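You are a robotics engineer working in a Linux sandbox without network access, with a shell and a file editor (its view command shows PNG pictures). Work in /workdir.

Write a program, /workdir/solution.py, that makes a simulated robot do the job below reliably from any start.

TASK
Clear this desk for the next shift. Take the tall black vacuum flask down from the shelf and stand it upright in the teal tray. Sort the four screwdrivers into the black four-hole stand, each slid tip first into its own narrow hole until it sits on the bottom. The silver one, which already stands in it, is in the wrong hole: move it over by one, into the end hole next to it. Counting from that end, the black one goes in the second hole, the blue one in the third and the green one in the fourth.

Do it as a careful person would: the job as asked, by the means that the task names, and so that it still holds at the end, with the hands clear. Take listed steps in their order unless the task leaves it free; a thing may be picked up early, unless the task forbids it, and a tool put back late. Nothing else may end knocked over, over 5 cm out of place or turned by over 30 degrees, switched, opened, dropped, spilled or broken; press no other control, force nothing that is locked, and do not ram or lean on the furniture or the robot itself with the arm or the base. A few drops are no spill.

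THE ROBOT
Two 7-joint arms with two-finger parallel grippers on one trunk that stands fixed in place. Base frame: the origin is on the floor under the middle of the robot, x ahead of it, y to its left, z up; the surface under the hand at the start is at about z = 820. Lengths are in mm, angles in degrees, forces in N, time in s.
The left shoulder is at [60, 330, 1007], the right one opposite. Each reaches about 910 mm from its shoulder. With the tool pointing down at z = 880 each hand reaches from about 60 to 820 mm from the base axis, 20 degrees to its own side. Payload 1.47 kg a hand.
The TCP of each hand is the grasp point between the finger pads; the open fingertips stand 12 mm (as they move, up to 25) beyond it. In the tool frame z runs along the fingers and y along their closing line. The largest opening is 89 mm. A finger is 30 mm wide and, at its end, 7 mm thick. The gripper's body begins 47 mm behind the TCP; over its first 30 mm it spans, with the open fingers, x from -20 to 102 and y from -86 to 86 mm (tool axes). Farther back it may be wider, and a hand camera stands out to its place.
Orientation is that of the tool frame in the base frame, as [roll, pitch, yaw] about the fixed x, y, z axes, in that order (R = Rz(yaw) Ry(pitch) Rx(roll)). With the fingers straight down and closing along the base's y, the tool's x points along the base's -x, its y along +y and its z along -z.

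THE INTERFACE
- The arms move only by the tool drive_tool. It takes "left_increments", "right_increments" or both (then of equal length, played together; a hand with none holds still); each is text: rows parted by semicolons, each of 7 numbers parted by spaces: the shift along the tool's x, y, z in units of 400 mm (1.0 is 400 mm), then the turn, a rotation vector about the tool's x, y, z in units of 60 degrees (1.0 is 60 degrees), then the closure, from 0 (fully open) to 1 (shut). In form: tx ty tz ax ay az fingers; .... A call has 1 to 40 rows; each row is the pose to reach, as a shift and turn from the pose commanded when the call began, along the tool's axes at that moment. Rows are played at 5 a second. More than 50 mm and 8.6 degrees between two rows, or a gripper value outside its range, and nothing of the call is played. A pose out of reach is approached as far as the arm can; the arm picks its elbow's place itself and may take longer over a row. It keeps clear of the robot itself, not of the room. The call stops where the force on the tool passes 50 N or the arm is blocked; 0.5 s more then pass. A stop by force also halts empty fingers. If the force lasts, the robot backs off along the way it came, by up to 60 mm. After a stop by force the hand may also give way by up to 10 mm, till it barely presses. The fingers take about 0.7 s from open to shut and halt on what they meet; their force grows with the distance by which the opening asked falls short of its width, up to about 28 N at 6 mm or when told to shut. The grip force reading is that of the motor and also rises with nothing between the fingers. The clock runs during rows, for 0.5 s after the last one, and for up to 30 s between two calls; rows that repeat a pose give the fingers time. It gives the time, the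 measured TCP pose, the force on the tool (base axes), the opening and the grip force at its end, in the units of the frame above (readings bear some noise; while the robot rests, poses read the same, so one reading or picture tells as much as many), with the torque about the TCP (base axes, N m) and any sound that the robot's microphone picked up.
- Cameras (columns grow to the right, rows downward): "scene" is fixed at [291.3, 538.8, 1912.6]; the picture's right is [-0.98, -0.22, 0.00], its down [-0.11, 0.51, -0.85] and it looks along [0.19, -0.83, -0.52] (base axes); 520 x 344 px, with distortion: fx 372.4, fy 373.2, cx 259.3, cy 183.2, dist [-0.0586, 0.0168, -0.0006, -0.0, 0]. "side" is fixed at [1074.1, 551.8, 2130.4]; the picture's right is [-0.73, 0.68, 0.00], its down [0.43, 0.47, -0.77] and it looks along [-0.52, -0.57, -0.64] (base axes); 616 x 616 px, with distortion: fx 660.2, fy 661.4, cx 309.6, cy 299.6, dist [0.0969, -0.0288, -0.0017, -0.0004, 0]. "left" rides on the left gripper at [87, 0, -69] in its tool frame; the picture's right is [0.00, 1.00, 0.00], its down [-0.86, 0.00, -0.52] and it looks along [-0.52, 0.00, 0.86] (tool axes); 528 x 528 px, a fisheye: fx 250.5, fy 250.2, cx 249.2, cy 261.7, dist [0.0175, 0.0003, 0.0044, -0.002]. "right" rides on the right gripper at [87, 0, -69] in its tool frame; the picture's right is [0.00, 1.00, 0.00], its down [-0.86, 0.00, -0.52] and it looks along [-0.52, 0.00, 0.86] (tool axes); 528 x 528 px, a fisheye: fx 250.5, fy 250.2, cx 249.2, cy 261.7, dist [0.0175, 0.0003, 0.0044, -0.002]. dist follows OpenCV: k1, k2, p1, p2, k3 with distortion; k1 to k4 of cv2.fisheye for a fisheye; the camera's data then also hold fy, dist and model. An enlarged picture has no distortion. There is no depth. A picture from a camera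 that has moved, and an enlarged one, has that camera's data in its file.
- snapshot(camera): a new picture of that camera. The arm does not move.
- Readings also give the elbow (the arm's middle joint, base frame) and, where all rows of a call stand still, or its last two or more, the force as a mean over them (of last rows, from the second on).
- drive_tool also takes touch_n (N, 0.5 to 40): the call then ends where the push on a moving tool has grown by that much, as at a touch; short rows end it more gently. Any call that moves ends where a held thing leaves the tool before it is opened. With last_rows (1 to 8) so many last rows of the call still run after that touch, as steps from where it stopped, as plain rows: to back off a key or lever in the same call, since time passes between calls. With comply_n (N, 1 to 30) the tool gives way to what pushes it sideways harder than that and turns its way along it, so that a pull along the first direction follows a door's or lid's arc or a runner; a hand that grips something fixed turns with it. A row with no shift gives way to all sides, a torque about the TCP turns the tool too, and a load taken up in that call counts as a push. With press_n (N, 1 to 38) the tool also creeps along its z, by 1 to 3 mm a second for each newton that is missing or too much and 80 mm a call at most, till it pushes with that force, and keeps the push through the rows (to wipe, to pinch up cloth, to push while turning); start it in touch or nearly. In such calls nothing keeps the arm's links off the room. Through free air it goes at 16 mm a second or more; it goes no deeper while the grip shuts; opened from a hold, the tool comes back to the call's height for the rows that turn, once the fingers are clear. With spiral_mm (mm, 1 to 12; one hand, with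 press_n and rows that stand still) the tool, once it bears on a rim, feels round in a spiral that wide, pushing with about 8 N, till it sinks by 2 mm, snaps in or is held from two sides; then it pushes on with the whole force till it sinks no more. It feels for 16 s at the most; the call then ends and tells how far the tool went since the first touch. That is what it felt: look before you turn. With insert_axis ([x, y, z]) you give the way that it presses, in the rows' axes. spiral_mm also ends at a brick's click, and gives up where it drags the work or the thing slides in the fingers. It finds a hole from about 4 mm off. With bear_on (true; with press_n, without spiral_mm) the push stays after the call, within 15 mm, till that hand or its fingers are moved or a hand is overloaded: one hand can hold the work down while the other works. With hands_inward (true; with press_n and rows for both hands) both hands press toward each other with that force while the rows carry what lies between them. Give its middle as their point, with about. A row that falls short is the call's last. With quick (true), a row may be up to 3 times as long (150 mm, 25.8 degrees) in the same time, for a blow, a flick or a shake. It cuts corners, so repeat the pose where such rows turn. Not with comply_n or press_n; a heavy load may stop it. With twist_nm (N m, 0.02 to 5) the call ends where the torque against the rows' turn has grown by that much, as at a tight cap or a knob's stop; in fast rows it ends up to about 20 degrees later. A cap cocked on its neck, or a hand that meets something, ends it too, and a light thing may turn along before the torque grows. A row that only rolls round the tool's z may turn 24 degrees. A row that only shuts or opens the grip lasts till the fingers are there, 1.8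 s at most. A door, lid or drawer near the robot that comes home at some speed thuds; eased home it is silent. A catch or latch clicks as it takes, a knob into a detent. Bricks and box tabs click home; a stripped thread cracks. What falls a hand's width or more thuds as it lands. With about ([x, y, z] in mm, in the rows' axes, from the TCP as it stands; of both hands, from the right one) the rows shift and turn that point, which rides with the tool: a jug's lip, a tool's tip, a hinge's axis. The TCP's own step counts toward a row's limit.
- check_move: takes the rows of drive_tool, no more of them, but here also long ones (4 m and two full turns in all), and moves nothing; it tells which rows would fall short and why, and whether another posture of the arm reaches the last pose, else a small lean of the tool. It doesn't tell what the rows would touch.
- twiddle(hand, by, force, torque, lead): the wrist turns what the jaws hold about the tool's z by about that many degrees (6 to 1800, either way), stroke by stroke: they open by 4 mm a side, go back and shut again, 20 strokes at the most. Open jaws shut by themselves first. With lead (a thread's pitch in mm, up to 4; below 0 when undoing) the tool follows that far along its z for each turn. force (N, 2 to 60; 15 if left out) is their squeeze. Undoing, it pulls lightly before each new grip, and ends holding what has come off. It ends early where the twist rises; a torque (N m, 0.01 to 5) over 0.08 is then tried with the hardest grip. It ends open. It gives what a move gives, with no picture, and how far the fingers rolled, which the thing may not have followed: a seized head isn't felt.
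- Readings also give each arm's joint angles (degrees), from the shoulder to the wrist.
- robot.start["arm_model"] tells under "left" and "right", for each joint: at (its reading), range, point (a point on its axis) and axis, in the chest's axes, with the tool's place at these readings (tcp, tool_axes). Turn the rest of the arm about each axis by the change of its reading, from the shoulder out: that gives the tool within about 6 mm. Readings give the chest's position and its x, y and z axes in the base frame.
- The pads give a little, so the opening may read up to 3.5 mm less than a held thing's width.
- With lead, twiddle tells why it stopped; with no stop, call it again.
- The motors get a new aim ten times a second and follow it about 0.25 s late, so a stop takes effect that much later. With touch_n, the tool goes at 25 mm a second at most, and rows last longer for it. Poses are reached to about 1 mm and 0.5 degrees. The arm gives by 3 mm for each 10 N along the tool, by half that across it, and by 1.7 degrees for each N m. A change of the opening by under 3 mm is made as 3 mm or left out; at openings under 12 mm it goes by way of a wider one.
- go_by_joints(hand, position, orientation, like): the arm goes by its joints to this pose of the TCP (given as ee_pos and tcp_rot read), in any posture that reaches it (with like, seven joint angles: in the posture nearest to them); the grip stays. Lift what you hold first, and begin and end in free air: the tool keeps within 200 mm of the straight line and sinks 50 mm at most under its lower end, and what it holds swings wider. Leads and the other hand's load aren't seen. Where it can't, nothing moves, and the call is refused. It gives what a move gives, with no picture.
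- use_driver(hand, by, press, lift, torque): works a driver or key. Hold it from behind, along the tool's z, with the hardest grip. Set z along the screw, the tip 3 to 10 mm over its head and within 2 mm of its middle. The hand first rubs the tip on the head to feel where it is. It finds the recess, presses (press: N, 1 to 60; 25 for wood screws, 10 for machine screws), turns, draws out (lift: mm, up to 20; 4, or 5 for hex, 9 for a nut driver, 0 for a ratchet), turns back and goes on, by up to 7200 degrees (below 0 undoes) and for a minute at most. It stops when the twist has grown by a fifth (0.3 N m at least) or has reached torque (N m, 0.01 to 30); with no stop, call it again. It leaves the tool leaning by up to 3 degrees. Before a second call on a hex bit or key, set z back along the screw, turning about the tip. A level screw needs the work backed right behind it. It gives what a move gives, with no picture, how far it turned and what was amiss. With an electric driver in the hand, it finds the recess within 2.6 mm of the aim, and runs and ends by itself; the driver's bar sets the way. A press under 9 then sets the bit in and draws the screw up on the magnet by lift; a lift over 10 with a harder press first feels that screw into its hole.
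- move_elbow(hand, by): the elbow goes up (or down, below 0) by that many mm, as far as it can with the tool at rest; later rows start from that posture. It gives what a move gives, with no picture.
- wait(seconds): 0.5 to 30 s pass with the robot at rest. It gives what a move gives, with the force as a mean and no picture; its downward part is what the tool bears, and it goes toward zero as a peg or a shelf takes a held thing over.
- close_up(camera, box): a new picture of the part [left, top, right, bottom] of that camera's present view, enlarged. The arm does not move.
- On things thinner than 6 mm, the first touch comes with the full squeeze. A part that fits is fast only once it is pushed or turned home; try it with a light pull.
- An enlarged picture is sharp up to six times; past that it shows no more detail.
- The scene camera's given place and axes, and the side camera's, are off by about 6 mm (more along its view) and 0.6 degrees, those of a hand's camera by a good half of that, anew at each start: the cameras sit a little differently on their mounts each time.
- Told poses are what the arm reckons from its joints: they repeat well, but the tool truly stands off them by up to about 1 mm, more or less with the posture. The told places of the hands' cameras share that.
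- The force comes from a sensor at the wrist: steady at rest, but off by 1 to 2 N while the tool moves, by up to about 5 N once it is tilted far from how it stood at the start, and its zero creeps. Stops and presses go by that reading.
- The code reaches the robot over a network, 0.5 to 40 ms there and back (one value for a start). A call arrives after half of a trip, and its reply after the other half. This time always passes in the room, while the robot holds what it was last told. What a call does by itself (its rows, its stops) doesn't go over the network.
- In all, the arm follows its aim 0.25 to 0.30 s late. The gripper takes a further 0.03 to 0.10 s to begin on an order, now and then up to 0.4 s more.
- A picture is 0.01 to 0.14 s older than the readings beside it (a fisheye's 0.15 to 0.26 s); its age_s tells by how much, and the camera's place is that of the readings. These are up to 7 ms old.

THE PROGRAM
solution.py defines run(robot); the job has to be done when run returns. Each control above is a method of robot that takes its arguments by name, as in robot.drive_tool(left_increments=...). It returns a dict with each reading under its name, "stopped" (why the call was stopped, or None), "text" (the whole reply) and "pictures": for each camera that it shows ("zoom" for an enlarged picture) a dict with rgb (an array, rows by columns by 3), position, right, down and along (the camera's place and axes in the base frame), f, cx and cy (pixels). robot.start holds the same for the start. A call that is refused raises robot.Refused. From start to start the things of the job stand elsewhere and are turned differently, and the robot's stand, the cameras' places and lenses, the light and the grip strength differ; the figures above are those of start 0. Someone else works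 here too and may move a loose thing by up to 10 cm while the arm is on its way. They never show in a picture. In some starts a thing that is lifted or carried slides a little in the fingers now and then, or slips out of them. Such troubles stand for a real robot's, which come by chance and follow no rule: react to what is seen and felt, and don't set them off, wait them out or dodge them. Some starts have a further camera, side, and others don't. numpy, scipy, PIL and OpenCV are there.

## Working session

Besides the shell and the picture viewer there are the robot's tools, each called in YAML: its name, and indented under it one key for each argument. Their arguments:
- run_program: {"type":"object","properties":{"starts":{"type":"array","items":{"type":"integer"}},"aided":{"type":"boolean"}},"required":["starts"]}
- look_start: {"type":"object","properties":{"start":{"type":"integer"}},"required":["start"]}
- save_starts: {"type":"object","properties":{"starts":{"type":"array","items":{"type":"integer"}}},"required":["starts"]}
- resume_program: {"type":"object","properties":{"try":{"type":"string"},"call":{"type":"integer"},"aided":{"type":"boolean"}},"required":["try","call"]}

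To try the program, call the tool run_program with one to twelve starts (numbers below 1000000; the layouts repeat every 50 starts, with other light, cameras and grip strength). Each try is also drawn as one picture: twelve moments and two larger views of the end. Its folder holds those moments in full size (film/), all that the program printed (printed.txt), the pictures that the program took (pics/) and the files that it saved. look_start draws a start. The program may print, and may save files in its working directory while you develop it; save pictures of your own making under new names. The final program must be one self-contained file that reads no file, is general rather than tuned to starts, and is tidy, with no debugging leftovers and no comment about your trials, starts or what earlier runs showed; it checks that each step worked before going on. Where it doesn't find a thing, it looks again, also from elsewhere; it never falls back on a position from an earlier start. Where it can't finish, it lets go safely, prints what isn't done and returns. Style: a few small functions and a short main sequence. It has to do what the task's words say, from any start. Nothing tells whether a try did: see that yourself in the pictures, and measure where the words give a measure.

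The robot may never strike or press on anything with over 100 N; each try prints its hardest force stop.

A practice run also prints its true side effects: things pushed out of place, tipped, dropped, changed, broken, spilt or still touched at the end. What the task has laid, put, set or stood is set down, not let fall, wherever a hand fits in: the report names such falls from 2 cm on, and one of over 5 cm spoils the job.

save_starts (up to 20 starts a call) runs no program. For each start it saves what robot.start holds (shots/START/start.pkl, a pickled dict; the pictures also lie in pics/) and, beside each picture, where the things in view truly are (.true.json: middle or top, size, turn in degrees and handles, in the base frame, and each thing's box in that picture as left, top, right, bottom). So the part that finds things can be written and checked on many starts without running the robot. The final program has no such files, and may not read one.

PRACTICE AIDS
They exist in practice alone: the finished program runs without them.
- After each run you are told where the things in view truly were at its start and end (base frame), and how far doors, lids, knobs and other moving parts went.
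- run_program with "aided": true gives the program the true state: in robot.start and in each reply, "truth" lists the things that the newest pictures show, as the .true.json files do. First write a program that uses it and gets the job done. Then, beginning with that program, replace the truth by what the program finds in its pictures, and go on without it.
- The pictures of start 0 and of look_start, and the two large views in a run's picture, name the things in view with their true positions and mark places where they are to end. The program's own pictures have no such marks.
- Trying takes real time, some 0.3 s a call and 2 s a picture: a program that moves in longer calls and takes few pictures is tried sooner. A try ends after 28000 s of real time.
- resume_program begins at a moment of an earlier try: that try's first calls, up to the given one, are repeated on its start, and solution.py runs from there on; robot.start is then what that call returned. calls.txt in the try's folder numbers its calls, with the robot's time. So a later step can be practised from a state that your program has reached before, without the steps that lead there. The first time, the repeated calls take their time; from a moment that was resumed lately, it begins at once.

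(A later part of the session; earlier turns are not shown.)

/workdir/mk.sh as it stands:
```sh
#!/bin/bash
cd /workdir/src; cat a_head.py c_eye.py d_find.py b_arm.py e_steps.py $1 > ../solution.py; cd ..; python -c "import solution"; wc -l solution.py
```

```bash
cd /workdir && cat src/e_steps.py
```

```text
# ---------------------------------------------------------------- looking the desk over

def locate_desk(cell):
    """Finds the desk frame and the flask roughly, in the first pictures or with the hands turned."""
    views = [View(picture, cell.to_desk) for picture in cell.robot.start["pictures"].values()]
    desk = find_desk(views)
    for arm, swing in itertools.product(cell.arms, (60, -120, 60)):
        if desk.score * len(views) < 0.7:
            arm.drive(arm.tool() @ flat(0, 0, swing))
            views.append(arm.look())
            desk = find_desk(views)
    if desk.score * len(views) < 0.7:
        raise Trouble("the desk is nowhere to be seen")
    cell.place_desk(desk.frame)
    cell.things["flask"] = find_flask([View(p, cell.to_desk) for p in cell.robot.start["pictures"].values()],
                                      SHELF_PLACES, sizes=6).frame


def locate_mat(cell):
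    """Sets the desk frame exactly, by a close look at the mat."""
    for bearing in (35, 60, 10):
        mat = find_mat([cell.right.look_at(MAT_MIDDLE - (60, 250, 0), bearing, 70, 430, 55)])
        if mat.score > 0.4:
            return cell.place_desk(mat.frame)
    raise Trouble("the mat is nowhere to be seen")


def search(cell, name, finder, least):
    """Finds the thing in the last view of the desk, or else looks for it from elsewhere."""
    for lookout in (None, *LOOKOUTS):
        if lookout:
            cell.view = cell.right.look_at(*lookout)
        found = finder(cell.view)
        if found.score > least:
            cell.things[name] = found.frame
            return found.frame
    raise Trouble(f"the {name} one is nowhere to be seen" if name in DRIVER_ORDER else f"the {name} is nowhere to be seen")


def read_holes(cell):
    """Notes which screwdriver stands in each hole."""
    for hole in range(4):
        found = find_standing(cell.view, cell.things["stand"], hole)
        name = cell.holes[hole] = colour_of(cell.view, found.frame) if found.score > 0.5 else None
        if name:
            cell.things[name] = upright(cell.things["stand"], hole)


def survey(cell):
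    """Looks the desk over; notes where the things are, and which are not yet where they belong."""
    last = cell.things.get("stand")
    cell.right.grip(NARROW_OPENING)
    cell.view = cell.right.look_at((MAT_MIDDLE * (0.7, -0.4, 1) if last is None else last[:3, 3]) + 70 * UP, *STAND_VIEW)
    tray = search(cell, "tray", find_tray, 0.35)
    flask = find_flask([cell.view], tray @ places(range(-56, 57, 4), range(-20, 21, 4), TRAY_FLOOR - MAT_Z, [0]))
    in_tray = cell.things["flask"][2, 3] < TRAY_RIM and flask.score > 0.3
    stand = search(cell, "stand", lambda view: find_stand(view, last), 0.5)
    read_holes(cell)
    if last is None and cell.holes[2] == "silver":
        cell.things["stand"] = stand @ flat(0, 0, 180)
        read_holes(cell)
    cell.things = {name: frame for name, frame in cell.things.items() if name not in DRIVER_ORDER or name in cell.holes}
    for name in DRIVER_ORDER[::-1]:
        found = name not in cell.holes and find_lying(cell.view, name, cell.things)
        if found and found.score > 0.55:
            cell.things[name] = found.frame
    cell.undone = ([] if in_tray else ["flask"]) + [name for name, seen in zip(DRIVER_ORDER, cell.holes) if name != seen]


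# ---------------------------------------------------------------- the flask

Carry = namedtuple("Carry", "flask hold goal")      # the flask's frame, the tool in that frame, the flask's goal


def locate_flask(cell):
    """Looks at the flask from three sides: where it was last seen, or else wherever it may stand."""
    last = cell.things["flask"][:3, 3]
    for x, y, z in (last, (195, -300, SHELF_Z), (195, -480, SHELF_Z), (120, -400, DESK_Z), (130, 105, MAT_Z)):
        slope, guesses = (10, SHELF_PLACES) if z > TRAY_RIM else (35, places(range(0, 330, 4), range(-600, 290, 4), z, [0]))
        views = [cell.right.look_at((x, y, z + 110), bearing, slope, 310, max(slope - 20, 0))
                 for bearing in RNG.uniform(-5, 5) + np.array([30, 5, -20])]
        found = find_flask(views, guesses)
        if found.score > 0.4:
            cell.things["flask"] = found.frame
            return found.frame
    raise Trouble("the flask is nowhere to be seen standing")


def carry_way(carry):
    """From before the handle, out from under all that hangs, down before the goal and onto it, and away."""
    (x, y, z), (goal_x, goal_y, goal_z) = carry.flask[:3, 3], carry.goal[:3, 3]
    yaw, goal_yaw, high = yaw_of(carry.flask), yaw_of(carry.goal), max(z + 30, 990)
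    stops = [carry.flask, flat(x, y, yaw, z + 30), flat(20, y, yaw, z + 30), flat(20, y, yaw, high),
             flat(0, (y + goal_y) / 2, (yaw + goal_yaw) / 2, (high + 990) / 2), flat(10, goal_y, goal_yaw, 900),
             shifted(carry.goal, (-22, 0, 38)), carry.goal]
    way = [stop @ carry.hold for stop in stops]
    return [backed(way[0], 90), *way, backed(way[-1], 75)]


def choose_carry(cell, arm, flask, goals):
    """How the arm can take the flask by its handle to one of the goals (x, y, z, the fingers' heading), or None."""
    side, without = np.sign(yaw_of(flask)), ("flask", "tray")
    holds = [backed(pose(heading(-90 * side, dip), (BAR_AT, 0, BAR_GRIP)), 12) for dip in (12, 0, -12)]
    carries = [Carry(flask, hold, flat(x, y, yaw + 90 * side, z)) for hold in holds for x, y, z, yaw in goals]
    return arm.choose((carry for carry in carries
                       if cell.room(carry_way(carry), hand_balls(NARROW_OPENING), without) > 6
                       and cell.room([carry.goal], FLASK_BALLS, without) > 5), carry_way, without)


def plan_carry(cell, flask):
    """An arm and its carry: into the tray, or to a place on the desk from which the other arm gets it there."""
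    x, y, _ = apply(cell.things["tray"], (-10, 0, 0))
    in_tray = [(x, y, TRAY_FLOOR, yaw) for yaw in (20, 5, 30, -15, -35)]
    for arm in cell.arms:
        carry = choose_carry(cell, arm, flask, in_tray)
        if carry:
            return arm, carry
    for x, y, yaw in RELAYS:
        carry = choose_carry(cell, cell.right, flask, [(x, y, DESK_Z, yaw)])
        if carry and choose_carry(cell, cell.left, carry.goal, in_tray):
            return cell.right, carry
    return None


def rolled(flask, run):
    """The flask's frame once it has rolled that far to the right along the wall."""
    return flat(WALL_X - FLASK_R, flask[1, 3] - run, yaw_of(flask) + np.degrees(run / FLASK_R), flask[2, 3])


def plan_roll(cell, flask):
    """How far the flask has to roll for a hand to get at its handle, also if it should roll a little short."""
    yaw = yaw_of(flask)
    runs = [np.radians(np.sign(yaw) * aim - yaw) * FLASK_R for aim in (102, 112, 92, 122, 82)]
    runs = [run for run in runs if abs(run) > 9 and -555 < flask[1, 3] - run < -172 and flask[2, 3] > TRAY_RIM]
    for short, run in itertools.product((6, 0), runs):
        if all(plan_carry(cell, rolled(flask, part)) for part in {run, run - short * np.sign(run)}):
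            return run
    raise Trouble("no hand can get at the flask's handle")


def roll_flask(cell, flask):
    """Rolls the flask a little way along the wall, which turns its handle to where a hand can take it."""
    (x, y, z), arm = flask[:3, 3], cell.right
    run, front = np.clip(plan_roll(cell, flask), -35, 35), WALL_X - 2 * FLASK_R
    way = [backed(pose(heading(0, 10), (depth, y + side * run, z + 65)), fingertip(0))
           for depth, side in ((x - 120, 0.5), (x - FLASK_R - 5, 0.5), (front + 8, 0.5), (front, -1.5), (front - 70, -1.5))]
    arm.travel(way, ["flask"])
    check_flask(arm, flask)
    arm.grip(0)
    arm.move(way[1], step=20)
    arm.drive(way[2], step=5, touch_n=12)
    arm.drive(shifted(arm.tool(), (0, -2 * run, 0)), step=4, press_n=9)
    arm.drive(backed(arm.tool(), 70), step=20)
    arm.grip(NARROW_OPENING)
    cell.things["flask"] = rolled(flask, run)


def check_flask(arm, flask):
    """A last look from close by; gives the flask's frame more exactly."""
    views = [arm.look()]
    rival = find_flask(views, flask @ places(range(-110, 111, 4), range(-110, 111, 4), 0, [0])).frame
    here, elsewhere = (fit(views, FLASK_LOOKS, guess, (3, 3, 0, 0, 0, 1), (4, 2, 0.8)) for guess in (flask, rival))
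    found = elsewhere if elsewhere.score > here.score + 0.1 else here
    if found.score < 0.25 or mismatch(found.frame, flask, [(0, 0, 0), (BAR_AT, 0, 0)]) > 12:
        raise Trouble("the flask is not where it was")
    return found.frame


def move_flask(cell):
    """Takes the flask by its handle and stands it in the tray, or does what must come before that."""
    flask = locate_flask(cell)
    plan = plan_carry(cell, flask)
    if not plan:
        return roll_flask(cell, flask)
    arm, carry = plan
    arm.grip(NARROW_OPENING)
    arm.travel(carry_way(carry), ("flask", "tray"))
    before, grasp, lifted, *across, over, down, _ = carry_way(carry._replace(flask=check_flask(arm, flask)))
    arm.move(before, grasp, step=15)
    arm.seize(2 * BAR_R)
    arm.move(lifted, step=6)
    arm.move(*across, over, step=25)
    touched = arm.drive(shifted(over, -32 * UP), shifted(down, 6 * UP), shifted(down, -8 * UP), step=4, touch_n=5)
    if not touched or arm.height_over(down) > 16:
        raise Trouble("the flask did not come down on its place")
    cell.things["flask"] = arm.tool() @ np.linalg.inv(carry.hold)
    cell.things["flask"][2, 3] = carry.goal[2, 3]
    return arm.release()


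# ---------------------------------------------------------------- the screwdrivers

# The screwdriver's frame, the tool in that frame, the stand's frame, the hole, the fingers' heading across the
# stand, and how far the wrist turns first so as to get there the long way round.
Sorting = namedtuple("Sorting", "driver hold stand hole swing spin")


def sorting_way(sorting):
    """From before the screwdriver, up and round, to a view of the stand, over the hole and into it, and away."""
    grasp, seated = sorting.driver @ sorting.hold, upright(sorting.stand, sorting.hole, sorting.swing) @ sorting.hold
    turned = shifted(grasp, (LIFT + abs(sorting.spin) / 2) * UP) @ flat(0, 0, sorting.spin)
    lookout = viewpoint(sorting.stand[:3, 3] + 75 * UP, yaw_of(sorting.stand) + sorting.swing, 65, 290, 45)
    return [backed(grasp, 85), grasp, shifted(grasp, LIFT * UP), turned,
            lookout, shifted(seated, LIFT * UP), seated, backed(seated, 75)]


def has_room(cell, name, sorting):
    """Whether the hand, and the screwdriver in it, stay clear of everything on the way."""
    way = sorting_way(sorting)
    held = np.column_stack([apply(np.linalg.inv(sorting.hold), grid([0], [0], range(5, 120, 15))), np.full(8, 5)])
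    return cell.room(way, hand_balls(NARROW_OPENING), [name]) > -3 and cell.room(way[2:6], held, [name]) > 0


def plan_sorting(cell, name):
    """An arm and how it takes that screwdriver, from the desk or from a wrong hole, to its own hole."""
    stand, hole = cell.things["stand"], DRIVER_ORDER.index(name)
    if cell.holes[hole]:
        raise Trouble(f"the {cell.holes[hole]} screwdriver is in the {name} one's hole")
    if name in cell.holes:
        hold = backed(pose(heading(0, 30), DRIVER_GRIP * UP), 10)
        options = [Sorting(upright(stand, cell.holes.index(name), swing), hold, stand, hole, swing, 0)
                   for swing in SWINGS]
    else:
        driver = search(cell, name, lambda view: find_lying(view, name, cell.things), 0.55)
        hold = backed(pose(heading(0), DRIVER_GRIP * UP), 19.4)
        options = [Sorting(driver, hold, stand, hole, swing, spin) for swing in SWINGS for spin in (0, 120, -120)]
    options = [option for option in options if has_room(cell, name, option)]
    for arm in cell.arms:
        sorting = arm.choose(options, sorting_way)
        if sorting:
            return arm, sorting
    raise Trouble(f"no hand can get the {name} screwdriver to its hole")


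def reach_driver(cell, name):
    """Brings a hand before that screwdriver, anew till a look from there shows it where it was thought to be."""
    for _ in range(3):
        arm, sorting = plan_sorting(cell, name)
        arm.grip(WIDE_OPENING)
        arm.travel(sorting_way(sorting))
        cell.view = arm.look()
        if name in cell.holes:
            stand, score = find_stand(cell.view, sorting.stand)
            if score < 0.3:
                break
            cell.things["stand"], driver = stand, upright(stand, cell.holes.index(name), sorting.swing)
        else:
            driver, score = find_lying(cell.view, name, cell.things)
            if score < 0.55:
                continue
        if mismatch(driver, sorting.driver, [40 * UP, DRIVER_LEN * UP]) < 15:
            return arm, sorting._replace(driver=driver)
    raise Trouble(f"the {name} screwdriver is not where it was")


def slide_in(cell, arm, sorting):
    """Looks at the stand and lowers the held screwdriver into its hole; tells whether it sits on the bottom."""
    arm.move(sorting_way(sorting._replace(stand=cell.things["stand"]))[4], step=25)
    found = find_stand(arm.look(), cell.things["stand"])
    if found.score < 0.4:
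        return False
    cell.things["stand"] = found.frame
    over, seated = sorting_way(sorting._replace(stand=found.frame))[5:7]
    arm.move(over, step=25)
    touched = arm.drive(shifted(seated, -7 * UP), step=5, touch_n=4)
    if touched and arm.height_over(seated) > 15:
        arm.play(STILL, press_n=8, spiral_mm=6, insert_axis=(-UP @ seated[:3, :3]).tolist())
    if touched and -5.5 < arm.height_over(seated) < 20:
        return True
    arm.drive(shifted(arm.tool(), -arm.height_over(over) * UP), step=15)
    return False


def sort_driver(cell, name):
    """Takes that screwdriver by its handle and slides it tip first into its hole."""
    arm, sorting = reach_driver(cell, name)
    before, grasp, lifted, turned = sorting_way(sorting)[:4]
    arm.grip(NARROW_OPENING)
    arm.move(before, grasp, step=15)
    arm.seize(2 * DRIVER_R)
    arm.move(lifted, turned, step=15)
    if not any(slide_in(cell, arm, sorting) for _ in range(3)):
        raise Trouble(f"the {name} screwdriver did not go into its hole")
    cell.things[name] = upright(cell.things["stand"], sorting.hole)
    arm.release()


# ---------------------------------------------------------------- the job

def attempt(cell, step, *arguments):
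    """Does the step and tells whether it worked; if it did not, says why and frees the hands."""
    try:
        step(cell, *arguments)
        return True
    except (Trouble, cell.robot.Refused) as trouble:
        print(f"Trouble: {trouble}.")
    for arm in cell.arms:
        with contextlib.suppress(Trouble, cell.robot.Refused):
            arm.let_go()
    return False


def insist(cell, step):
    """Repeats a step without which nothing can go on."""
    if not any(attempt(cell, step) for _ in range(3)):
        raise Trouble("the job cannot go on")


def put_away(cell, name, tries, step, *arguments):
    """Repeats the step till a look over the desk shows that thing where it belongs."""
    for _ in range(tries):
        if name in cell.undone:
            attempt(cell, step, *arguments)
            insist(cell, survey)


def run(robot):
    cell = Cell(robot)
    with contextlib.suppress(Trouble):
        for step in (locate_desk, locate_mat, survey):
            insist(cell, step)
        for _ in range(2):
            put_away(cell, "flask", 12, move_flask)
            for name in DRIVER_ORDER:
                put_away(cell, name, 3, sort_driver, name)
    if cell.undone:
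        print(f"Not done: {', '.join(cell.undone)}.")
    else:
        print("Done: the flask stands in the tray and the screwdrivers are sorted.")
```

```bash
cd /workdir && ./mk.sh x_spy.py && cat src/x_spy.py && cat lg.sh
```

```text
1229 solution.py


# ---- development logger
import pickle,time,builtins,sys,traceback
LOG=open('log.txt','w')
np.set_printoptions(precision=1,suppress=True,linewidth=220)
def log(*a): builtins.print(*a,file=LOG,flush=True)
def print(*a): builtins.print(*a);log('>>>',*a)
class Spy:
    def __init__(s,robot):
        s.robot=robot;s.start=robot.start;s.Refused=robot.Refused;s.n=0;s.T={};s.pics=[];s.drivers=[];s.to=None;s.cell=None;s.last=robot.start
        h=[t for t in robot.start.get('truth',[]) if t['name']=='desk stand hole one']
        if h:
            h=h[0];s.to=np.linalg.inv(flat(h['top'][0],h['top'][1],h['yaw']+90)@flat(-110,60,0));s.yaw=h['yaw']+90;s.note(robot.start)
            log('truth',s.state())
    def note(s,r):
        if s.to is None or not r.get('truth'): return
        drivers=[]
        for t in r['truth']:
            if t['name'] in('vacuum flask','job tray','desk stand hole one'):
                v=np.r_[apply(s.to,t.get('centre',t.get('top'))),(t['yaw']-s.yaw+180)%360-180,t.get('tilt',0)]
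                if t['name']=='vacuum flask': v[:3]-=(23*np.cos(np.radians(v[3])),23*np.sin(np.radians(v[3])),106)
                s.T[t['name'].split()[1]]=v
            if t['name']=='screwdriver': drivers.append(np.r_[apply(s.to,t['centre']),(t['yaw']-s.yaw+180)%360-180,t['tilt']])
        s.drivers=drivers
    def state(s): return ' '.join(f'{k}{v.round().astype(int).tolist()}' for k,v in s.T.items())+' sd'+''.join(str(d.round().astype(int).tolist()) for d in s.drivers)
    def __getattr__(s,name):
        def call(**kw):
            old=dict(s.T);od=s.drivers;s.n+=1
            f=sys._getframe(1);names=[]
            while f and f.f_code.co_name!='_run':
                if f.f_code.co_name not in('wrapped','attempt','<genexpr>','play','insist','put_away'): names.append(f.f_code.co_name)
                f=f.f_back
            where='/'.join(names[::-1])
            try: r=getattr(s.robot,name)(**kw)
            except s.Refused as e: log('  REFUSED',s.n,where,str(e)[:150]);raise
            s.note(r);ret=r
            if name=='snapshot': r=dict(s.last,pictures=r['pictures'],truth=r.get('truth'),stopped=None)
            else: s.last=r
            hand=kw.get('hand',kw.get('camera','left' if 'left_increments' in kw else 'right'));hand=hand if hand in('left','right') else 'right'
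            to=s.cell.to_desk;p=apply(to,r[hand+'_ee_pos']);arm=getattr(s.cell,hand)
            held=bool(arm.trail)
            for k in old:
                if np.abs(old[k]-s.T[k])[:4].max()>2.5 and not(k=='flask' and (held or 'roll' in where and 'travel' not in where)): log('  CHANGE',s.n,where,k,old[k],s.T[k],'tcp',p)
            if not held and len(od)==len(s.drivers):
                for a,b in zip(od,s.drivers):
                    if a[4]>45 and b[4]>45 and 2.5<np.abs(a-b)[:4].max() and abs(abs(a-b)[1]-50)>2: log('  CHANGE',s.n,where,'driver',a,b,'tcp',p)
            if name=='go_by_joints' and np.abs(np.array(kw['like'])-r[hand+'_joint angles']).max()>10: log('  OFF',s.n,where,np.array(kw['like']).round(),np.array(r[hand+'_joint angles']).round(),'slack',arm.chain.slack(np.array([kw['like'],r[hand+'_joint angles']]),arm.obstacles(),hand_balls(29),True).round())
            if r.get('stopped'): log('  STOP',s.n,where,p,r['stopped'][:90])
            if 'press_n' in kw: log('  PRESS',s.n,where,p,r['text'][:160].replace('\n',' '))
            if held and s.to is not None:
                T=s.to@pose(Rotation.from_euler('xyz',r[hand+'_tcp_rot'],degrees=True).as_matrix(),r[hand+'_ee_pos']);I=np.linalg.inv(T)
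                if 'move_flask' in where or 'sort' not in where and r[hand+'_grip_width']>14.4: log('   held',s.n,p.round(),'flask',s.T['flask'],'dz',round(T[2,3]-s.T['flask'][2],1),'w',r[hand+'_grip_width'],'Fz',r[hand+'_contact_force'][2])
                else:
                    for d in s.drivers:
                        if np.linalg.norm(d[:3]-T[:3,3])<65: log('   held',s.n,p.round(),apply(I,d[:3]),d[4],'w',r[hand+'_grip_width'])
            if name=='snapshot':
                s.pics.append((f'{s.n} '+'/'.join(n for n in names[::-1] if n not in('look','look_at')),hand,to,dict(r,pictures=None),r['pictures'][kw['camera']],arm.camera_error[0]))
            return ret
        return call
def short(v):
    if isinstance(v,Found): return short(v.frame)+f' s={v.score:.2f}'
    if isinstance(v,np.ndarray) and v.shape==(4,4):
        return str(np.r_[v[:3,3],yaw_of(v) if abs(v[2,2])>.7 else np.degrees(np.arctan2(v[1,2],v[0,2]))])
    if isinstance(v,tuple) and len(v)==2 and isinstance(v[0],Arm):
        c=v[1];return v[0].hand+(f' swing {c.swing}'+(f'/{c.spin}' if c.spin else '') if isinstance(c,Sorting) else f' dip {-np.degrees(np.arcsin(c.hold[2,2])):.0f} goal {short(c.goal)}')
    return str(v)
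def traced(name,before=False):
    fn=globals()[name]
    def wrapped(*a,**k):
        words=[x for x in a if isinstance(x,(str,int))]
        if before: log(SPY.n,f't={SPY.last["time_s"]:.0f}','==',name,*words,SPY.state() if name=='survey' else '')
        r=fn(*a,**k)
        if not before or r is not None: log('  ',SPY.n,name,*words,short(r))
        return r
    globals()[name]=wrapped
for n in 'find_desk find_mat find_tray find_stand find_flask find_lying find_standing plan_carry plan_sorting check_flask colour_of slide_in'.split():
    if n!='colour_of': traced(n)
for n in 'locate_desk survey move_flask roll_flask sort_driver'.split(): traced(n,True)
_init=Cell.__init__
def init(self,robot): SPY.cell=self;_init(self,robot)
Cell.__init__=init
_run=run
_run.__code__=_run.__code__.replace(co_name='_run')
def run(robot):
    global SPY
    SPY=Spy(robot);t=time.process_time()
    try: _run(SPY)
    except Exception: print(traceback.format_exc())
    finally:
        log('END',SPY.n,'calls t',SPY.last['time_s'],'cpu',round(time.process_time()-t),SPY.state(),'cam',SPY.cell.right.camera_error,SPY.cell.left.camera_error)
        pickle.dump(SPY.pics,open('pics.pkl','wb'))
def explain(arm,poses):
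    rows=in_rows([arm.tool(),*poses]);q=arm.joints()[None];ch=arm.chain;hand=hand_balls(arm.width());blocks=arm.obstacles(arm.cell.things)
    for row in rows:
        r,miss=ch.solve(row,q,4);step=np.abs(r-q).max();q=r
        tools,c,rad=ch.link_balls(q);c=np.concatenate([c,placed(tools,hand)],1);rad=np.concatenate([rad,hand[:,3]])
        g=np.array([gaps(c[:,3:12],rad[3:12],[b])[0] for b in blocks]);tr=np.array([gaps(c[:,3:],rad[3:],[b])[0]-15 for b in ch.trunk])
        ap=(np.linalg.norm(c[:,:4,None]-c[:,None,8:],axis=-1)-rad[:4,None]-rad[8:]).min();lim=np.minimum(q-ch.low,ch.high-q)[0]
        if min(g.min(),tr.min(),ap,2*lim.min()-4,2*(q[0,3]-25),100-3*step)<0 or miss[0]>2: log('      row',row[:3,3].round(),f'miss {miss[0]:.1f} step {step:.0f} room {g.min():.0f}#{g.argmin()} trunk {tr.min():.0f}#{tr.argmin()} apart {ap:.0f} lim {lim.min():.0f}#{lim.argmin()}',q[0].round())
_move=Arm.move
def move(self,*poses,**k):
    try: return _move(self,*poses,**k)
    except Trouble as e:
        if 'no room' in str(e): log('   NOROOM',SPY.n,sys._getframe(1).f_code.co_name,self.joints());explain(self,poses)
        raise
move.__code__=move.__code__.replace(co_name='wrapped');Arm.move=move
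#!/bin/bash
for d in runs/$1_start*; do echo "## $d" $(grep plan_sorting $d/log.txt | awk '{print $4,$6}' | sed 's/right //' | tr '\n' ' ') "press" $(grep -c "PRESS.*slide_in" $d/log.txt) "dz" $(grep "held.*flask" $d/log.txt | sed -E 's/.* ([0-9.]+) *\] dz ([0-9.]+).*/\2\/\1/' | tr '\n' ' '); grep -E "CHANGE|>>> [^D]|REFUSED|STOP|NOROOM|^      row" $d/log.txt | grep -v -E "changed by as much|it sank|CHANGE.*seize/grip" | sed -E 's/time_s.*//; s/ cam Found.*//; s/ +/ /g;s/tray\[13., 10., 836, -90, 0\]//' | cut -c1-200; done
```

run_program:
  starts: [100,101,155,11,29,63,72,77]
  aided: true

```text
start 100: the program ran to its end; ended at 352 s after 233 calls; force stops 0; side effects: none; picture: runs/027_start100/film.png
truly, at the start (base frame, mm): vacuum flask middle [585.0, -622.0, 1416.0], turned 31.0 degrees; job tray middle [771.0, -346.0, 836.0], turned -135.0 degrees; screwdriver middle [622.0, -471.0, 890.0], turned -135.0 degrees; desk stand hole one top [640.0, -449.0, 828.0], turned -135.0 degrees; screwdriver middle [473.0, -515.0, 826.0], turned -135.0 degrees; desk stand hole two top [619.0, -470.0, 828.0], turned -135.0 degrees; screwdriver middle [437.0, -550.0, 826.0], turned -135.0 degrees; desk stand hole three top [598.0, -491.0, 828.0], turned -135.0 degrees; screwdriver middle [402.0, -586.0, 826.0], turned -135.0 degrees; desk stand hole four top [576.0, -513.0, 828.0], turned -135.0 degrees; light bar wall switch middle [398.0, -879.0, 1067.0], turned to 12.0 degrees (shut -12.0, open 12.0); solder reel middle [226.0, -1117.0, 1353.0], turned -135.0 degrees; ceramic fuse middle [64.0, -771.0, 824.0], turned -115.0 degrees; solder reel middle [226.0, -1117.0, 1379.0], turned -95.0 degrees; lithium cell middle [230.0, -930.0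, 852.0], turned -135.0 degrees; contact plate middle [106.0, -884.0, 832.0], turned -135.0 degrees
truly, at the end (base frame, mm): vacuum flask middle [781.0, -316.0, 934.0], turned 65.0 degrees; job tray middle [771.0, -347.0, 836.0], turned -135.0 degrees; screwdriver middle [639.0, -446.0, 890.0], turned -137.0 degrees; desk stand hole one top [640.0, -449.0, 828.0], turned -135.0 degrees; screwdriver middle [618.0, -473.0, 890.0], turned 130.0 degrees; desk stand hole two top [619.0, -470.0, 828.0], turned -135.0 degrees; screwdriver middle [599.0, -490.0, 890.0], turned 129.0 degrees; desk stand hole three top [597.0, -492.0, 828.0], turned -135.0 degrees; screwdriver middle [577.0, -512.0, 890.0], turned 71.0 degrees; desk stand hole four top [576.0, -513.0, 828.0], turned -135.0 degrees; screwdriver stand middle [608.0, -481.0, 857.0], turned -135.0 degrees; hot air wand cord middle [743.0, -375.0, 1198.0]; shelf power supply power switch middle [659.0, -410.0, 1335.0], turned to 12.0 degrees (shut -12.0, open 12.0); shelf power supply output button middle [611.0, -459.0, 1378.0], slid to -0.0 (shut 0.0, open 3.0); shelf power supply voltage dial middle [645.0, -415.0, 1374.0], turned to 120.0 degrees (shut 0.0, open 240.0)
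truly, parts that move: light bar wall switch turns from -12 (shut) to 12 (open) degrees: 12 at the start, 12 to 12 on the way, 12 at the end; shelf power supply output button slides from 0 (shut) to 3 (open) mm: -0 at the start, -0 to -0 on the way, -0 at the end; shelf power supply power switch turns from -12 (shut) to 12 (open) degrees: 12 at the start, 12 to 12 on the way, 12 at the end; shelf power supply voltage dial turns from 0 (shut) to 240 (open) degrees: 120 at the start, 120 to 120 on the way, 120 at the end; wide rework station iron heat dial turns from 0 (shut) to 240 (open) degrees: 0 at the start, 0 to 0 on the way, 0 at the end; stereo microscope focus knob turns from 0 (shut) to 240 (open) degrees: 0 at the start, 0 to 0 on the way, 0 at the end; stereo microscope ring light switch turns from -12 (shut) to 12 (open) degrees: -12 at the start, -12 to -12 on the way, -12 at the end; wide rework station iron switch turns from -12 (shut) to 12 (open) degrees: -12 at the start, -12 to -12 on the way, -12 at the end
Done: the flask stands in the tray and the screwdrivers are sorted.

start 101: the program ran to its end; ended at 341 s after 235 calls; force stops 0; side effects: none; picture: runs/027_start101/film.png
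truly, at the start (base frame, mm): vacuum flask middle [569.0, -653.0, 1416.0], turned -104.0 degrees; job tray middle [771.0, -346.0, 836.0], turned -135.0 degrees; screwdriver middle [622.0, -471.0, 890.0], turned -135.0 degrees; desk stand hole one top [640.0, -449.0, 828.0], turned -135.0 degrees; screwdriver middle [473.0, -515.0, 826.0], turned -135.0 degrees; desk stand hole two top [619.0, -470.0, 828.0], turned -135.0 degrees; screwdriver middle [437.0, -550.0, 826.0], turned -135.0 degrees; desk stand hole three top [598.0, -491.0, 828.0], turned -135.0 degrees; screwdriver middle [402.0, -586.0, 826.0], turned -135.0 degrees; desk stand hole four top [576.0, -513.0, 828.0], turned -135.0 degrees; solder reel middle [226.0, -1117.0, 1353.0], turned -135.0 degrees; ceramic fuse middle [64.0, -771.0, 824.0], turned -115.0 degrees; solder reel middle [226.0, -1117.0, 1379.0], turned -95.0 degrees; lithium cell middle [230.0, -930.0, 852.0], turned -135.0 degrees; contact plate middle [106.0, -884.0, 832.0], turned -135.0 degrees
truly, at the end (base frame, mm): vacuum flask middle [740.0, -342.0, 934.0], turned -113.0 degrees; job tray middle [771.0, -346.0, 836.0], turned -135.0 degrees; screwdriver middle [640.0, -446.0, 890.0], turned -142.0 degrees; desk stand hole one top [640.0, -449.0, 828.0], turned -135.0 degrees; screwdriver middle [620.0, -469.0, 890.0], turned 130.0 degrees; desk stand hole two top [619.0, -470.0, 828.0], turned -135.0 degrees; screwdriver middle [596.0, -493.0, 890.0], turned 141.0 degrees; desk stand hole three top [598.0, -491.0, 828.0], turned -135.0 degrees; screwdriver middle [579.0, -511.0, 890.0], turned 70.0 degrees; desk stand hole four top [577.0, -512.0, 828.0], turned -135.0 degrees; screwdriver stand middle [608.0,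 -481.0, 857.0], turned -135.0 degrees; hot air wand cord middle [743.0, -375.0, 1198.0]; shelf power supply power switch middle [659.0, -410.0, 1335.0], turned to 12.0 degrees (shut -12.0, open 12.0); shelf power supply output button middle [611.0, -459.0, 1378.0], slid to -0.0 (shut 0.0, open 3.0); shelf power supply voltage dial middle [645.0, -415.0, 1374.0], turned to 120.0 degrees (shut 0.0, open 240.0)
truly, parts that move: shelf power supply output button slides from 0 (shut) to 3 (open) mm: -0 at the start, -0 to -0 on the way, -0 at the end; shelf power supply power switch turns from -12 (shut) to 12 (open) degrees: 12 at the start, 12 to 12 on the way, 12 at the end; shelf power supply voltage dial turns from 0 (shut) to 240 (open) degrees: 120 at the start, 120 to 120 on the way, 120 at the end; wide rework station iron heat dial turns from 0 (shut) to 240 (open) degrees: 0 at the start, 0 to 0 on the way, 0 at the end; stereo microscope focus knob turns from 0 (shut) to 240 (open) degrees: 0 at the start, 0 to 0 on the way, 0 at the end; stereo microscope ring light switch turns from -12 (shut) to 12 (open) degrees: -12 at the start, -12 to -12 on the way, -12 at the end; wide rework station iron switch turns from -12 (shut) to 12 (open) degrees: -12 at the start, -12 to -12 on the way, -12 at the end
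Done: the flask stands in the tray and the screwdrivers are sorted.

start 155: the program ran to its end; ended at 355 s after 239 calls; force stops 0; side effects: none; picture: runs/027_start155/film.png
truly, at the start (base frame, mm): vacuum flask middle [453.0, -618.0, 1416.0], turned -135.0 degrees; job tray middle [629.0, -346.0, 836.0], turned -135.0 degrees; screwdriver middle [480.0, -471.0, 890.0], turned -135.0 degrees; desk stand hole one top [499.0, -449.0, 828.0], turned -135.0 degrees; screwdriver middle [331.0, -515.0, 826.0], turned -135.0 degrees; desk stand hole two top [477.0, -470.0, 828.0], turned -135.0 degrees; screwdriver middle [296.0, -550.0, 826.0], turned -135.0 degrees; desk stand hole three top [456.0, -491.0, 828.0], turned -135.0 degrees; screwdriver middle [260.0, -586.0, 826.0], turned -135.0 degrees; desk stand hole four top [435.0, -513.0, 828.0], turned -135.0 degrees; light bar wall switch middle [257.0, -879.0, 1067.0], turned to 12.0 degrees (shut -12.0, open 12.0); solder reel middle [85.0, -1117.0, 1353.0], turned -135.0 degrees; solder reel middle [85.0, -1117.0, 1379.0], turned -95.0 degrees; lithium cell middle [88.0, -930.0, 852.0], turned -135.0 degrees
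truly, at the end (base frame, mm): vacuum flask middle [618.0, -363.0, 934.0], turned -114.0 degrees; job tray middle [629.0, -346.0, 836.0], turned -135.0 degrees; screwdriver middle [498.0, -446.0, 890.0], turned -138.0 degrees; desk stand hole one top [499.0, -449.0, 828.0], turned -135.0 degrees; screwdriver middle [478.0, -471.0, 890.0], turned 129.0 degrees; desk stand hole two top [477.0, -470.0, 828.0], turned -135.0 degrees; screwdriver middle [458.0, -493.0, 890.0], turned 130.0 degrees; desk stand hole three top [456.0, -492.0, 828.0], turned -135.0 degrees; screwdriver middle [432.0, -513.0, 890.0], turned 70.0 degrees; desk stand hole four top [435.0, -513.0, 828.0], turned -135.0 degrees; screwdriver stand middle [467.0, -481.0, 857.0], turned -135.0 degrees; hot air wand cord middle [601.0, -375.0, 1198.0]; shelf power supply power switch middle [517.0, -410.0, 1335.0], turned to 12.0 degrees (shut -12.0, open 12.0); shelf power supply voltage dial middle [504.0, -415.0, 1374.0], turned to 120.0 degrees (shut 0.0, open 240.0)
truly, parts that move: light bar wall switch turns from -12 (shut) to 12 (open) degrees: 12 at the start, 12 to 12 on the way, 12 at the end; shelf power supply voltage dial turns from 0 (shut) to 240 (open) degrees: 120 at the start, 120 to 120 on the way, 120 at the end; shelf power supply power switch turns from -12 (shut) to 12 (open) degrees: 12 at the start, 12 to 12 on the way, 12 at the end; wide rework station iron heat dial turns from 0 (shut) to 240 (open) degrees: 0 at the start, 0 to 0 on the way, 0 at the end; wide rework station iron switch turns from -12 (shut) to 12 (open) degrees: -12 at the start, -12 to -12 on the way, -12 at the end; shelf power supply output button slides from 0 (shut) to 3 (open) mm: -0 at the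 start, -0 to -0 on the way, -0 at the end; wide rework station air flow dial turns from 0 (shut) to 240 (open) degrees: 120 at the start, 120 to 120 on the way, 120 at the end; wide rework station air heat dial turns from 0 (shut) to 240 (open) degrees: 120 at the start, 120 to 120 on the way, 120 at the end
Done: the flask stands in the tray and the screwdrivers are sorted.

start 11: the program ran to its end; ended at 504 s after 346 calls; force stops 0; side effects: none; picture: runs/027_start11/film.png
truly, at the start (base frame, mm): vacuum flask middle [798.0, -182.0, 1416.0], turned -80.0 degrees; job tray middle [740.0, 350.0, 836.0], turned -90.0 degrees; screwdriver middle [722.0, 157.0, 890.0], turned -90.0 degrees; desk stand hole one top [720.0, 185.0, 828.0], turned -90.0 degrees; screwdriver middle [648.0, 20.0, 826.0], turned -90.0 degrees; desk stand hole two top [720.0, 155.0, 828.0], turned -90.0 degrees; screwdriver middle [648.0, -30.0, 826.0], turned -90.0 degrees; desk stand hole three top [720.0, 125.0, 828.0], turned -90.0 degrees; screwdriver middle [648.0, -80.0, 826.0], turned -90.0 degrees; desk stand hole four top [720.0, 95.0, 828.0], turned -90.0 degrees; shelf power supply power switch middle [706.0, 226.0, 1335.0], turned to 12.0 degrees (shut -12.0, open 12.0); hot air wand cord middle [740.0, 310.0, 1198.0]; shelf power supply voltage dial middle [700.0, 213.0, 1374.0], turned to 120.0 degrees (shut 0.0, open 240.0); shelf power supply output button middle [707.0, 158.0, 1378.0], slid to -0.0 (shut 0.0, open 3.0)
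truly, at the end (base frame, mm): vacuum flask middle [751.0, 331.0, 934.0], turned -71.0 degrees; job tray middle [740.0, 350.0, 836.0], turned -90.0 degrees; screwdriver middle [723.0, 187.0, 890.0], turned -91.0 degrees; desk stand hole one top [720.0, 185.0, 828.0], turned -90.0 degrees; screwdriver middle [719.0, 156.0, 890.0], turned -177.0 degrees; desk stand hole two top [720.0, 155.0, 828.0], turned -90.0 degrees; screwdriver middle [720.0, 127.0, 890.0], turned 158.0 degrees; desk stand hole three top [720.0, 125.0, 828.0], turned -90.0 degrees; screwdriver middle [718.0, 94.0, 890.0], turned 159.0 degrees; desk stand hole four top [720.0, 95.0, 828.0], turned -90.0 degrees; screwdriver stand middle [720.0, 140.0, 857.0], turned -90.0 degrees; hot air wand cord middle [740.0, 310.0, 1198.0]; shelf power supply power switch middle [706.0, 226.0, 1335.0], turned to 12.0 degrees (shut -12.0, open 12.0); shelf power supply voltage dial middle [700.0, 213.0, 1374.0], turned to 120.0 degrees (shut 0.0, open 240.0); shelf power supply output button middle [707.0, 158.0, 1378.0], slid to -0.0 (shut 0.0, open 3.0)
truly, parts that move: shelf power supply power switch turns from -12 (shut) to 12 (open) degrees: 12 at the start, 12 to 12 on the way, 12 at the end; shelf power supply voltage dial turns from 0 (shut) to 240 (open) degrees: 120 at the start, 120 to 120 on the way, 120 at the end; shelf power supply output button slides from 0 (shut) to 3 (open) mm: -0 at the start, -0 to -0 on the way, -0 at the end; light bar wall switch turns from -12 (shut) to 12 (open) degrees: 12 at the start, 12 to 12 on the way, 12 at the end; wide rework station iron heat dial turns from 0 (shut) to 240 (open) degrees: 0 at the start, 0 to 0 on the way, 0 at the end; wide rework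 station iron switch turns from -12 (shut) to 12 (open) degrees: -12 at the start, -12 to -12 on the way, -12 at the end; stereo microscope focus knob turns from 0 (shut) to 240 (open) degrees: 0 at the start, 0 to 0 on the way, 0 at the end; stereo microscope ring light switch turns from -12 (shut) to 12 (open) degrees: -12 at the start, -12 to -12 on the way, -12 at the end
Done: the flask stands in the tray and the screwdrivers are sorted.

start 29: the program ran to its end; ended at 314 s after 204 calls; force stops 0; side effects: none; picture: runs/027_start29/film.png
truly, at the start (base frame, mm): vacuum flask middle [522.0, -682.0, 1416.0], turned -137.0 degrees; job tray middle [771.0, -346.0, 836.0], turned -135.0 degrees; screwdriver middle [622.0, -471.0, 890.0], turned -135.0 degrees; desk stand hole one top [640.0, -449.0, 828.0], turned -135.0 degrees; screwdriver middle [473.0, -515.0, 826.0], turned -135.0 degrees; desk stand hole two top [619.0, -470.0, 828.0], turned -135.0 degrees; screwdriver middle [437.0, -550.0, 826.0], turned -135.0 degrees; desk stand hole three top [598.0, -491.0, 828.0], turned -135.0 degrees; screwdriver middle [402.0, -586.0, 826.0], turned -135.0 degrees; desk stand hole four top [576.0, -513.0, 828.0], turned -135.0 degrees; solder reel middle [226.0, -1117.0, 1353.0], turned -135.0 degrees; ceramic fuse middle [64.0, -771.0, 824.0], turned -115.0 degrees; solder reel middle [226.0, -1117.0, 1379.0], turned -95.0 degrees; lithium cell middle [230.0, -930.0, 852.0], turned -135.0 degrees; contact plate middle [106.0, -884.0, 832.0], turned -135.0 degrees
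truly, at the end (base frame, mm): vacuum flask middle [745.0, -352.0, 934.0], turned -115.0 degrees; job tray middle [771.0, -346.0, 836.0], turned -135.0 degrees; screwdriver middle [641.0, -446.0, 890.0], turned -138.0 degrees; desk stand hole one top [641.0, -447.0, 828.0], turned -135.0 degrees; screwdriver middle [619.0, -471.0, 890.0], turned 131.0 degrees; desk stand hole two top [620.0, -469.0, 828.0], turned -135.0 degrees; screwdriver middle [600.0, -490.0, 890.0], turned 141.0 degrees; desk stand hole three top [599.0, -490.0, 828.0], turned -135.0 degrees; screwdriver middle [580.0, -511.0, 890.0], turned 71.0 degrees; desk stand hole four top [577.0, -512.0, 828.0], turned -135.0 degrees; screwdriver stand middle [609.0, -479.0, 857.0], turned -135.0 degrees; hot air wand cord middle [743.0, -375.0, 1198.0]; shelf power supply power switch middle [659.0, -410.0, 1335.0], turned to 12.0 degrees (shut -12.0, open 12.0); shelf power supply voltage dial middle [645.0, -415.0, 1374.0], turned to 120.0 degrees (shut 0.0, open 240.0)
truly, parts that move: shelf power supply power switch turns from -12 (shut) to 12 (open) degrees: 12 at the start, 12 to 12 on the way, 12 at the end; shelf power supply voltage dial turns from 0 (shut) to 240 (open) degrees: 120 at the start, 120 to 120 on the way, 120 at the end; wide rework station iron heat dial turns from 0 (shut) to 240 (open) degrees: 0 at the start, 0 to 0 on the way, 0 at the end; shelf power supply output button slides from 0 (shut) to 3 (open) mm: -0 at the start, -0 to -0 on the way, -0 at the end; stereo microscope focus knob turns from 0 (shut) to 240 (open) degrees: 0 at the start, 0 to 0 on the way, 0 at the end; stereo microscope ring light switch turns from -12 (shut) to 12 (open) degrees: -12 at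 the start, -12 to -12 on the way, -12 at the end; wide rework station iron switch turns from -12 (shut) to 12 (open) degrees: -12 at the start, -12 to -12 on the way, -12 at the end
Done: the flask stands in the tray and the screwdrivers are sorted.

start 63: the program ran to its end; ended at 463 s after 327 calls; force stops 0; side effects: none; picture: runs/027_start63/film.png
truly, at the start (base frame, mm): vacuum flask middle [811.0, -156.0, 1416.0], turned 108.0 degrees; job tray middle [740.0, 350.0, 836.0], turned -90.0 degrees; screwdriver middle [722.0, 157.0, 890.0], turned -90.0 degrees; desk stand hole one top [720.0, 185.0, 828.0], turned -90.0 degrees; screwdriver middle [648.0, 20.0, 826.0], turned -90.0 degrees; desk stand hole two top [720.0, 155.0, 828.0], turned -90.0 degrees; screwdriver middle [648.0, -30.0, 826.0], turned -90.0 degrees; desk stand hole three top [720.0, 125.0, 828.0], turned -90.0 degrees; screwdriver middle [648.0, -80.0, 826.0], turned -90.0 degrees; desk stand hole four top [720.0, 95.0, 828.0], turned -90.0 degrees; shelf power supply power switch middle [706.0, 226.0, 1335.0], turned to 12.0 degrees (shut -12.0, open 12.0); hot air wand cord middle [740.0, 310.0, 1198.0]; shelf power supply voltage dial middle [700.0, 213.0, 1374.0], turned to 120.0 degrees (shut 0.0, open 240.0); shelf power supply output button middle [707.0, 158.0, 1378.0], slid to -0.0 (shut 0.0, open 3.0)
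truly, at the end (base frame, mm): vacuum flask middle [725.0, 376.0, 934.0], turned 122.0 degrees; job tray middle [740.0, 350.0, 836.0], turned -90.0 degrees; screwdriver middle [721.0, 189.0, 890.0], turned -93.0 degrees; desk stand hole one top [718.0, 187.0, 828.0], turned -89.0 degrees; screwdriver middle [720.0, 157.0, 890.0], turned 175.0 degrees; desk stand hole two top [719.0, 157.0, 828.0], turned -89.0 degrees; screwdriver middle [720.0, 126.0, 890.0], turned -162.0 degrees; desk stand hole three top [719.0, 127.0, 828.0], turned -89.0 degrees; screwdriver middle [720.0, 97.0, 890.0], turned 116.0 degrees; desk stand hole four top [719.0, 97.0, 828.0], turned -89.0 degrees; screwdriver stand middle [719.0, 142.0, 857.0], turned -89.0 degrees; hot air wand cord middle [740.0, 310.0, 1198.0]; shelf power supply power switch middle [706.0, 226.0, 1335.0], turned to 12.0 degrees (shut -12.0, open 12.0); shelf power supply voltage dial middle [700.0, 213.0, 1374.0], turned to 120.0 degrees (shut 0.0, open 240.0); shelf power supply output button middle [707.0, 158.0, 1378.0], slid to -0.0 (shut 0.0, open 3.0)
truly, parts that move: shelf power supply power switch turns from -12 (shut) to 12 (open) degrees: 12 at the start, 12 to 12 on the way, 12 at the end; shelf power supply voltage dial turns from 0 (shut) to 240 (open) degrees: 120 at the start, 120 to 120 on the way, 120 at the end; shelf power supply output button slides from 0 (shut) to 3 (open) mm: -0 at the start, -0 to -0 on the way, -0 at the end; light bar wall switch turns from -12 (shut) to 12 (open) degrees: 12 at the start, 12 to 12 on the way, 12 at the end; tool top drawer slides from 0 (shut) to 380 (open) mm: 0 at the start, 0 to 0 on the way, 0 at the end; stereo microscope focus knob turns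 from 0 (shut) to 240 (open) degrees: 0 at the start, 0 to 0 on the way, 0 at the end; stereo microscope ring light switch turns from -12 (shut) to 12 (open) degrees: -12 at the start, -12 to -12 on the way, -12 at the end; wide rework station iron heat dial turns from 0 (shut) to 240 (open) degrees: 0 at the start, 0 to 0 on the way, 0 at the end
Done: the flask stands in the tray and the screwdrivers are sorted.

start 72: the program ran to its end; ended at 302 s after 205 calls; force stops 0; side effects: none; picture: runs/027_start72/film.png
truly, at the start (base frame, mm): vacuum flask middle [532.0, -683.0, 1416.0], turned -117.0 degrees; job tray middle [771.0, -346.0, 836.0], turned -135.0 degrees; screwdriver middle [622.0, -471.0, 890.0], turned -135.0 degrees; desk stand hole one top [640.0, -449.0, 828.0], turned -135.0 degrees; screwdriver middle [473.0, -515.0, 826.0], turned -135.0 degrees; desk stand hole two top [619.0, -470.0, 828.0], turned -135.0 degrees; screwdriver middle [437.0, -550.0, 826.0], turned -135.0 degrees; desk stand hole three top [598.0, -491.0, 828.0], turned -135.0 degrees; screwdriver middle [402.0, -586.0, 826.0], turned -135.0 degrees; desk stand hole four top [576.0, -513.0, 828.0], turned -135.0 degrees; solder reel middle [226.0, -1117.0, 1353.0], turned -135.0 degrees; ceramic fuse middle [64.0, -771.0, 824.0], turned -115.0 degrees; solder reel middle [226.0, -1117.0, 1379.0], turned -95.0 degrees; lithium cell middle [230.0, -930.0, 852.0], turned -135.0 degrees; contact plate middle [106.0, -884.0, 832.0], turned -135.0 degrees
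truly, at the end (base frame, mm): vacuum flask middle [759.0, -359.0, 934.0], turned -115.0 degrees; job tray middle [771.0, -346.0, 836.0], turned -135.0 degrees; screwdriver middle [639.0, -447.0, 890.0], turned -141.0 degrees; desk stand hole one top [639.0, -450.0, 828.0], turned -135.0 degrees; screwdriver middle [619.0, -470.0, 890.0], turned 131.0 degrees; desk stand hole two top [618.0, -471.0, 828.0], turned -135.0 degrees; screwdriver middle [596.0, -495.0, 890.0], turned 130.0 degrees; desk stand hole three top [597.0, -492.0, 828.0], turned -135.0 degrees; screwdriver middle [578.0, -514.0, 890.0], turned 71.0 degrees; desk stand hole four top [576.0, -514.0, 828.0], turned -135.0 degrees; screwdriver stand middle [608.0, -482.0, 857.0], turned -135.0 degrees; hot air wand cord middle [743.0, -375.0, 1198.0]; shelf power supply power switch middle [659.0, -410.0, 1335.0], turned to 12.0 degrees (shut -12.0, open 12.0); shelf power supply output button middle [611.0, -459.0, 1378.0], slid to -0.0 (shut 0.0, open 3.0); shelf power supply voltage dial middle [645.0, -415.0, 1374.0], turned to 120.0 degrees (shut 0.0, open 240.0)
truly, parts that move: shelf power supply output button slides from 0 (shut) to 3 (open) mm: -0 at the start, -0 to -0 on the way, -0 at the end; shelf power supply power switch turns from -12 (shut) to 12 (open) degrees: 12 at the start, 12 to 12 on the way, 12 at the end; shelf power supply voltage dial turns from 0 (shut) to 240 (open) degrees: 120 at the start, 120 to 120 on the way, 120 at the end; wide rework station iron heat dial turns from 0 (shut) to 240 (open) degrees: 0 at the start, 0 to 0 on the way, 0 at the end; light bar wall switch turns from -12 (shut) to 12 (open) degrees: 12 at the start, 12 to 12 on the way, 12 at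 the end; stereo microscope focus knob turns from 0 (shut) to 240 (open) degrees: 0 at the start, 0 to 0 on the way, 0 at the end; stereo microscope ring light switch turns from -12 (shut) to 12 (open) degrees: -12 at the start, -12 to -12 on the way, -12 at the end; wide rework station iron switch turns from -12 (shut) to 12 (open) degrees: -12 at the start, -12 to -12 on the way, -12 at the end
Done: the flask stands in the tray and the screwdrivers are sorted.

start 77: the program ran to its end; ended at 319 s after 208 calls; force stops 0; side effects: none; picture: runs/027_start77/film.png
truly, at the start (base frame, mm): vacuum flask middle [532.0, -692.0, 1416.0], turned -146.0 degrees; job tray middle [771.0, -346.0, 836.0], turned -135.0 degrees; screwdriver middle [622.0, -471.0, 890.0], turned -135.0 degrees; desk stand hole one top [640.0, -449.0, 828.0], turned -135.0 degrees; screwdriver middle [473.0, -515.0, 826.0], turned -135.0 degrees; desk stand hole two top [619.0, -470.0, 828.0], turned -135.0 degrees; screwdriver middle [437.0, -550.0, 826.0], turned -135.0 degrees; desk stand hole three top [598.0, -491.0, 828.0], turned -135.0 degrees; screwdriver middle [402.0, -586.0, 826.0], turned -135.0 degrees; desk stand hole four top [576.0, -513.0, 828.0], turned -135.0 degrees; solder reel middle [226.0, -1117.0, 1353.0], turned -135.0 degrees; ceramic fuse middle [64.0, -771.0, 824.0], turned -115.0 degrees; solder reel middle [226.0, -1117.0, 1379.0], turned -95.0 degrees; lithium cell middle [230.0, -930.0, 852.0], turned -135.0 degrees; contact plate middle [106.0, -884.0, 832.0], turned -135.0 degrees
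truly, at the end (base frame, mm): vacuum flask middle [758.0, -358.0, 934.0], turned -113.0 degrees; job tray middle [771.0, -346.0, 836.0], turned -135.0 degrees; screwdriver middle [643.0, -450.0, 890.0], turned -139.0 degrees; desk stand hole one top [640.0, -449.0, 828.0], turned -135.0 degrees; screwdriver middle [618.0, -473.0, 890.0], turned 131.0 degrees; desk stand hole two top [619.0, -470.0, 828.0], turned -135.0 degrees; screwdriver middle [599.0, -490.0, 890.0], turned 130.0 degrees; desk stand hole three top [598.0, -491.0, 828.0], turned -135.0 degrees; screwdriver middle [575.0, -514.0, 890.0], turned 39.0 degrees; desk stand hole four top [576.0, -513.0, 828.0], turned -135.0 degrees; screwdriver stand middle [608.0, -481.0, 857.0], turned -135.0 degrees; hot air wand cord middle [743.0, -375.0, 1198.0]; shelf power supply power switch middle [659.0, -410.0, 1335.0], turned to 12.0 degrees (shut -12.0, open 12.0); shelf power supply voltage dial middle [645.0, -415.0, 1374.0], turned to 120.0 degrees (shut 0.0, open 240.0)
truly, parts that move: shelf power supply voltage dial turns from 0 (shut) to 240 (open) degrees: 120 at the start, 120 to 120 on the way, 120 at the end; shelf power supply power switch turns from -12 (shut) to 12 (open) degrees: 12 at the start, 12 to 12 on the way, 12 at the end; wide rework station iron heat dial turns from 0 (shut) to 240 (open) degrees: 0 at the start, 0 to 0 on the way, 0 at the end; shelf power supply output button slides from 0 (shut) to 3 (open) mm: -0 at the start, -0 to -0 on the way, -0 at the end; stereo microscope focus knob turns from 0 (shut) to 240 (open) degrees: 0 at the start, 0 to 0 on the way, 0 at the end; stereo microscope ring light switch turns from -12 (shut) to 12 (open) degrees: -12 at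 the start, -12 to -12 on the way, -12 at the end; wide rework station iron switch turns from -12 (shut) to 12 (open) degrees: -12 at the start, -12 to -12 on the way, -12 at the end
Done: the flask stands in the tray and the screwdrivers are sorted.
```

```bash
cd /workdir && ./lg.sh 027
```

```text
## runs/027_start100 85 85 85 85 press 2 dz 132.0/1. 132.1/1. 131.4/0.
## runs/027_start101 85 85 85 85 press 0 dz 133.2/2. 137.6/2. 136.8/2.
## runs/027_start11 75 85 85 85 press 0 dz 129.4/1. 131.8/1. 130.4/0. 129.2/1. 129.6/1. 128.4/0.
## runs/027_start155 85 85 85 85 press 3 dz 132.3/1. 132.6/1. 131.0/0.
## runs/027_start29 85 85 85 85/-120 press 1 dz 131.5/1. 137.7/3. 137.4/2.
## runs/027_start63 75 85 85 85 press 1 dz 129.6/2. 135.6/1. 134.6/1. 132.0/2. 136.7/1. 135.6/0.
## runs/027_start72 85 85 85 85 press 2 dz 132.6/2. 131.6/1. 130.9/0.
## runs/027_start77 85 85 85 85/-120 press 1 dz 132.7/2. 132.1/1. 130.6/0.
```

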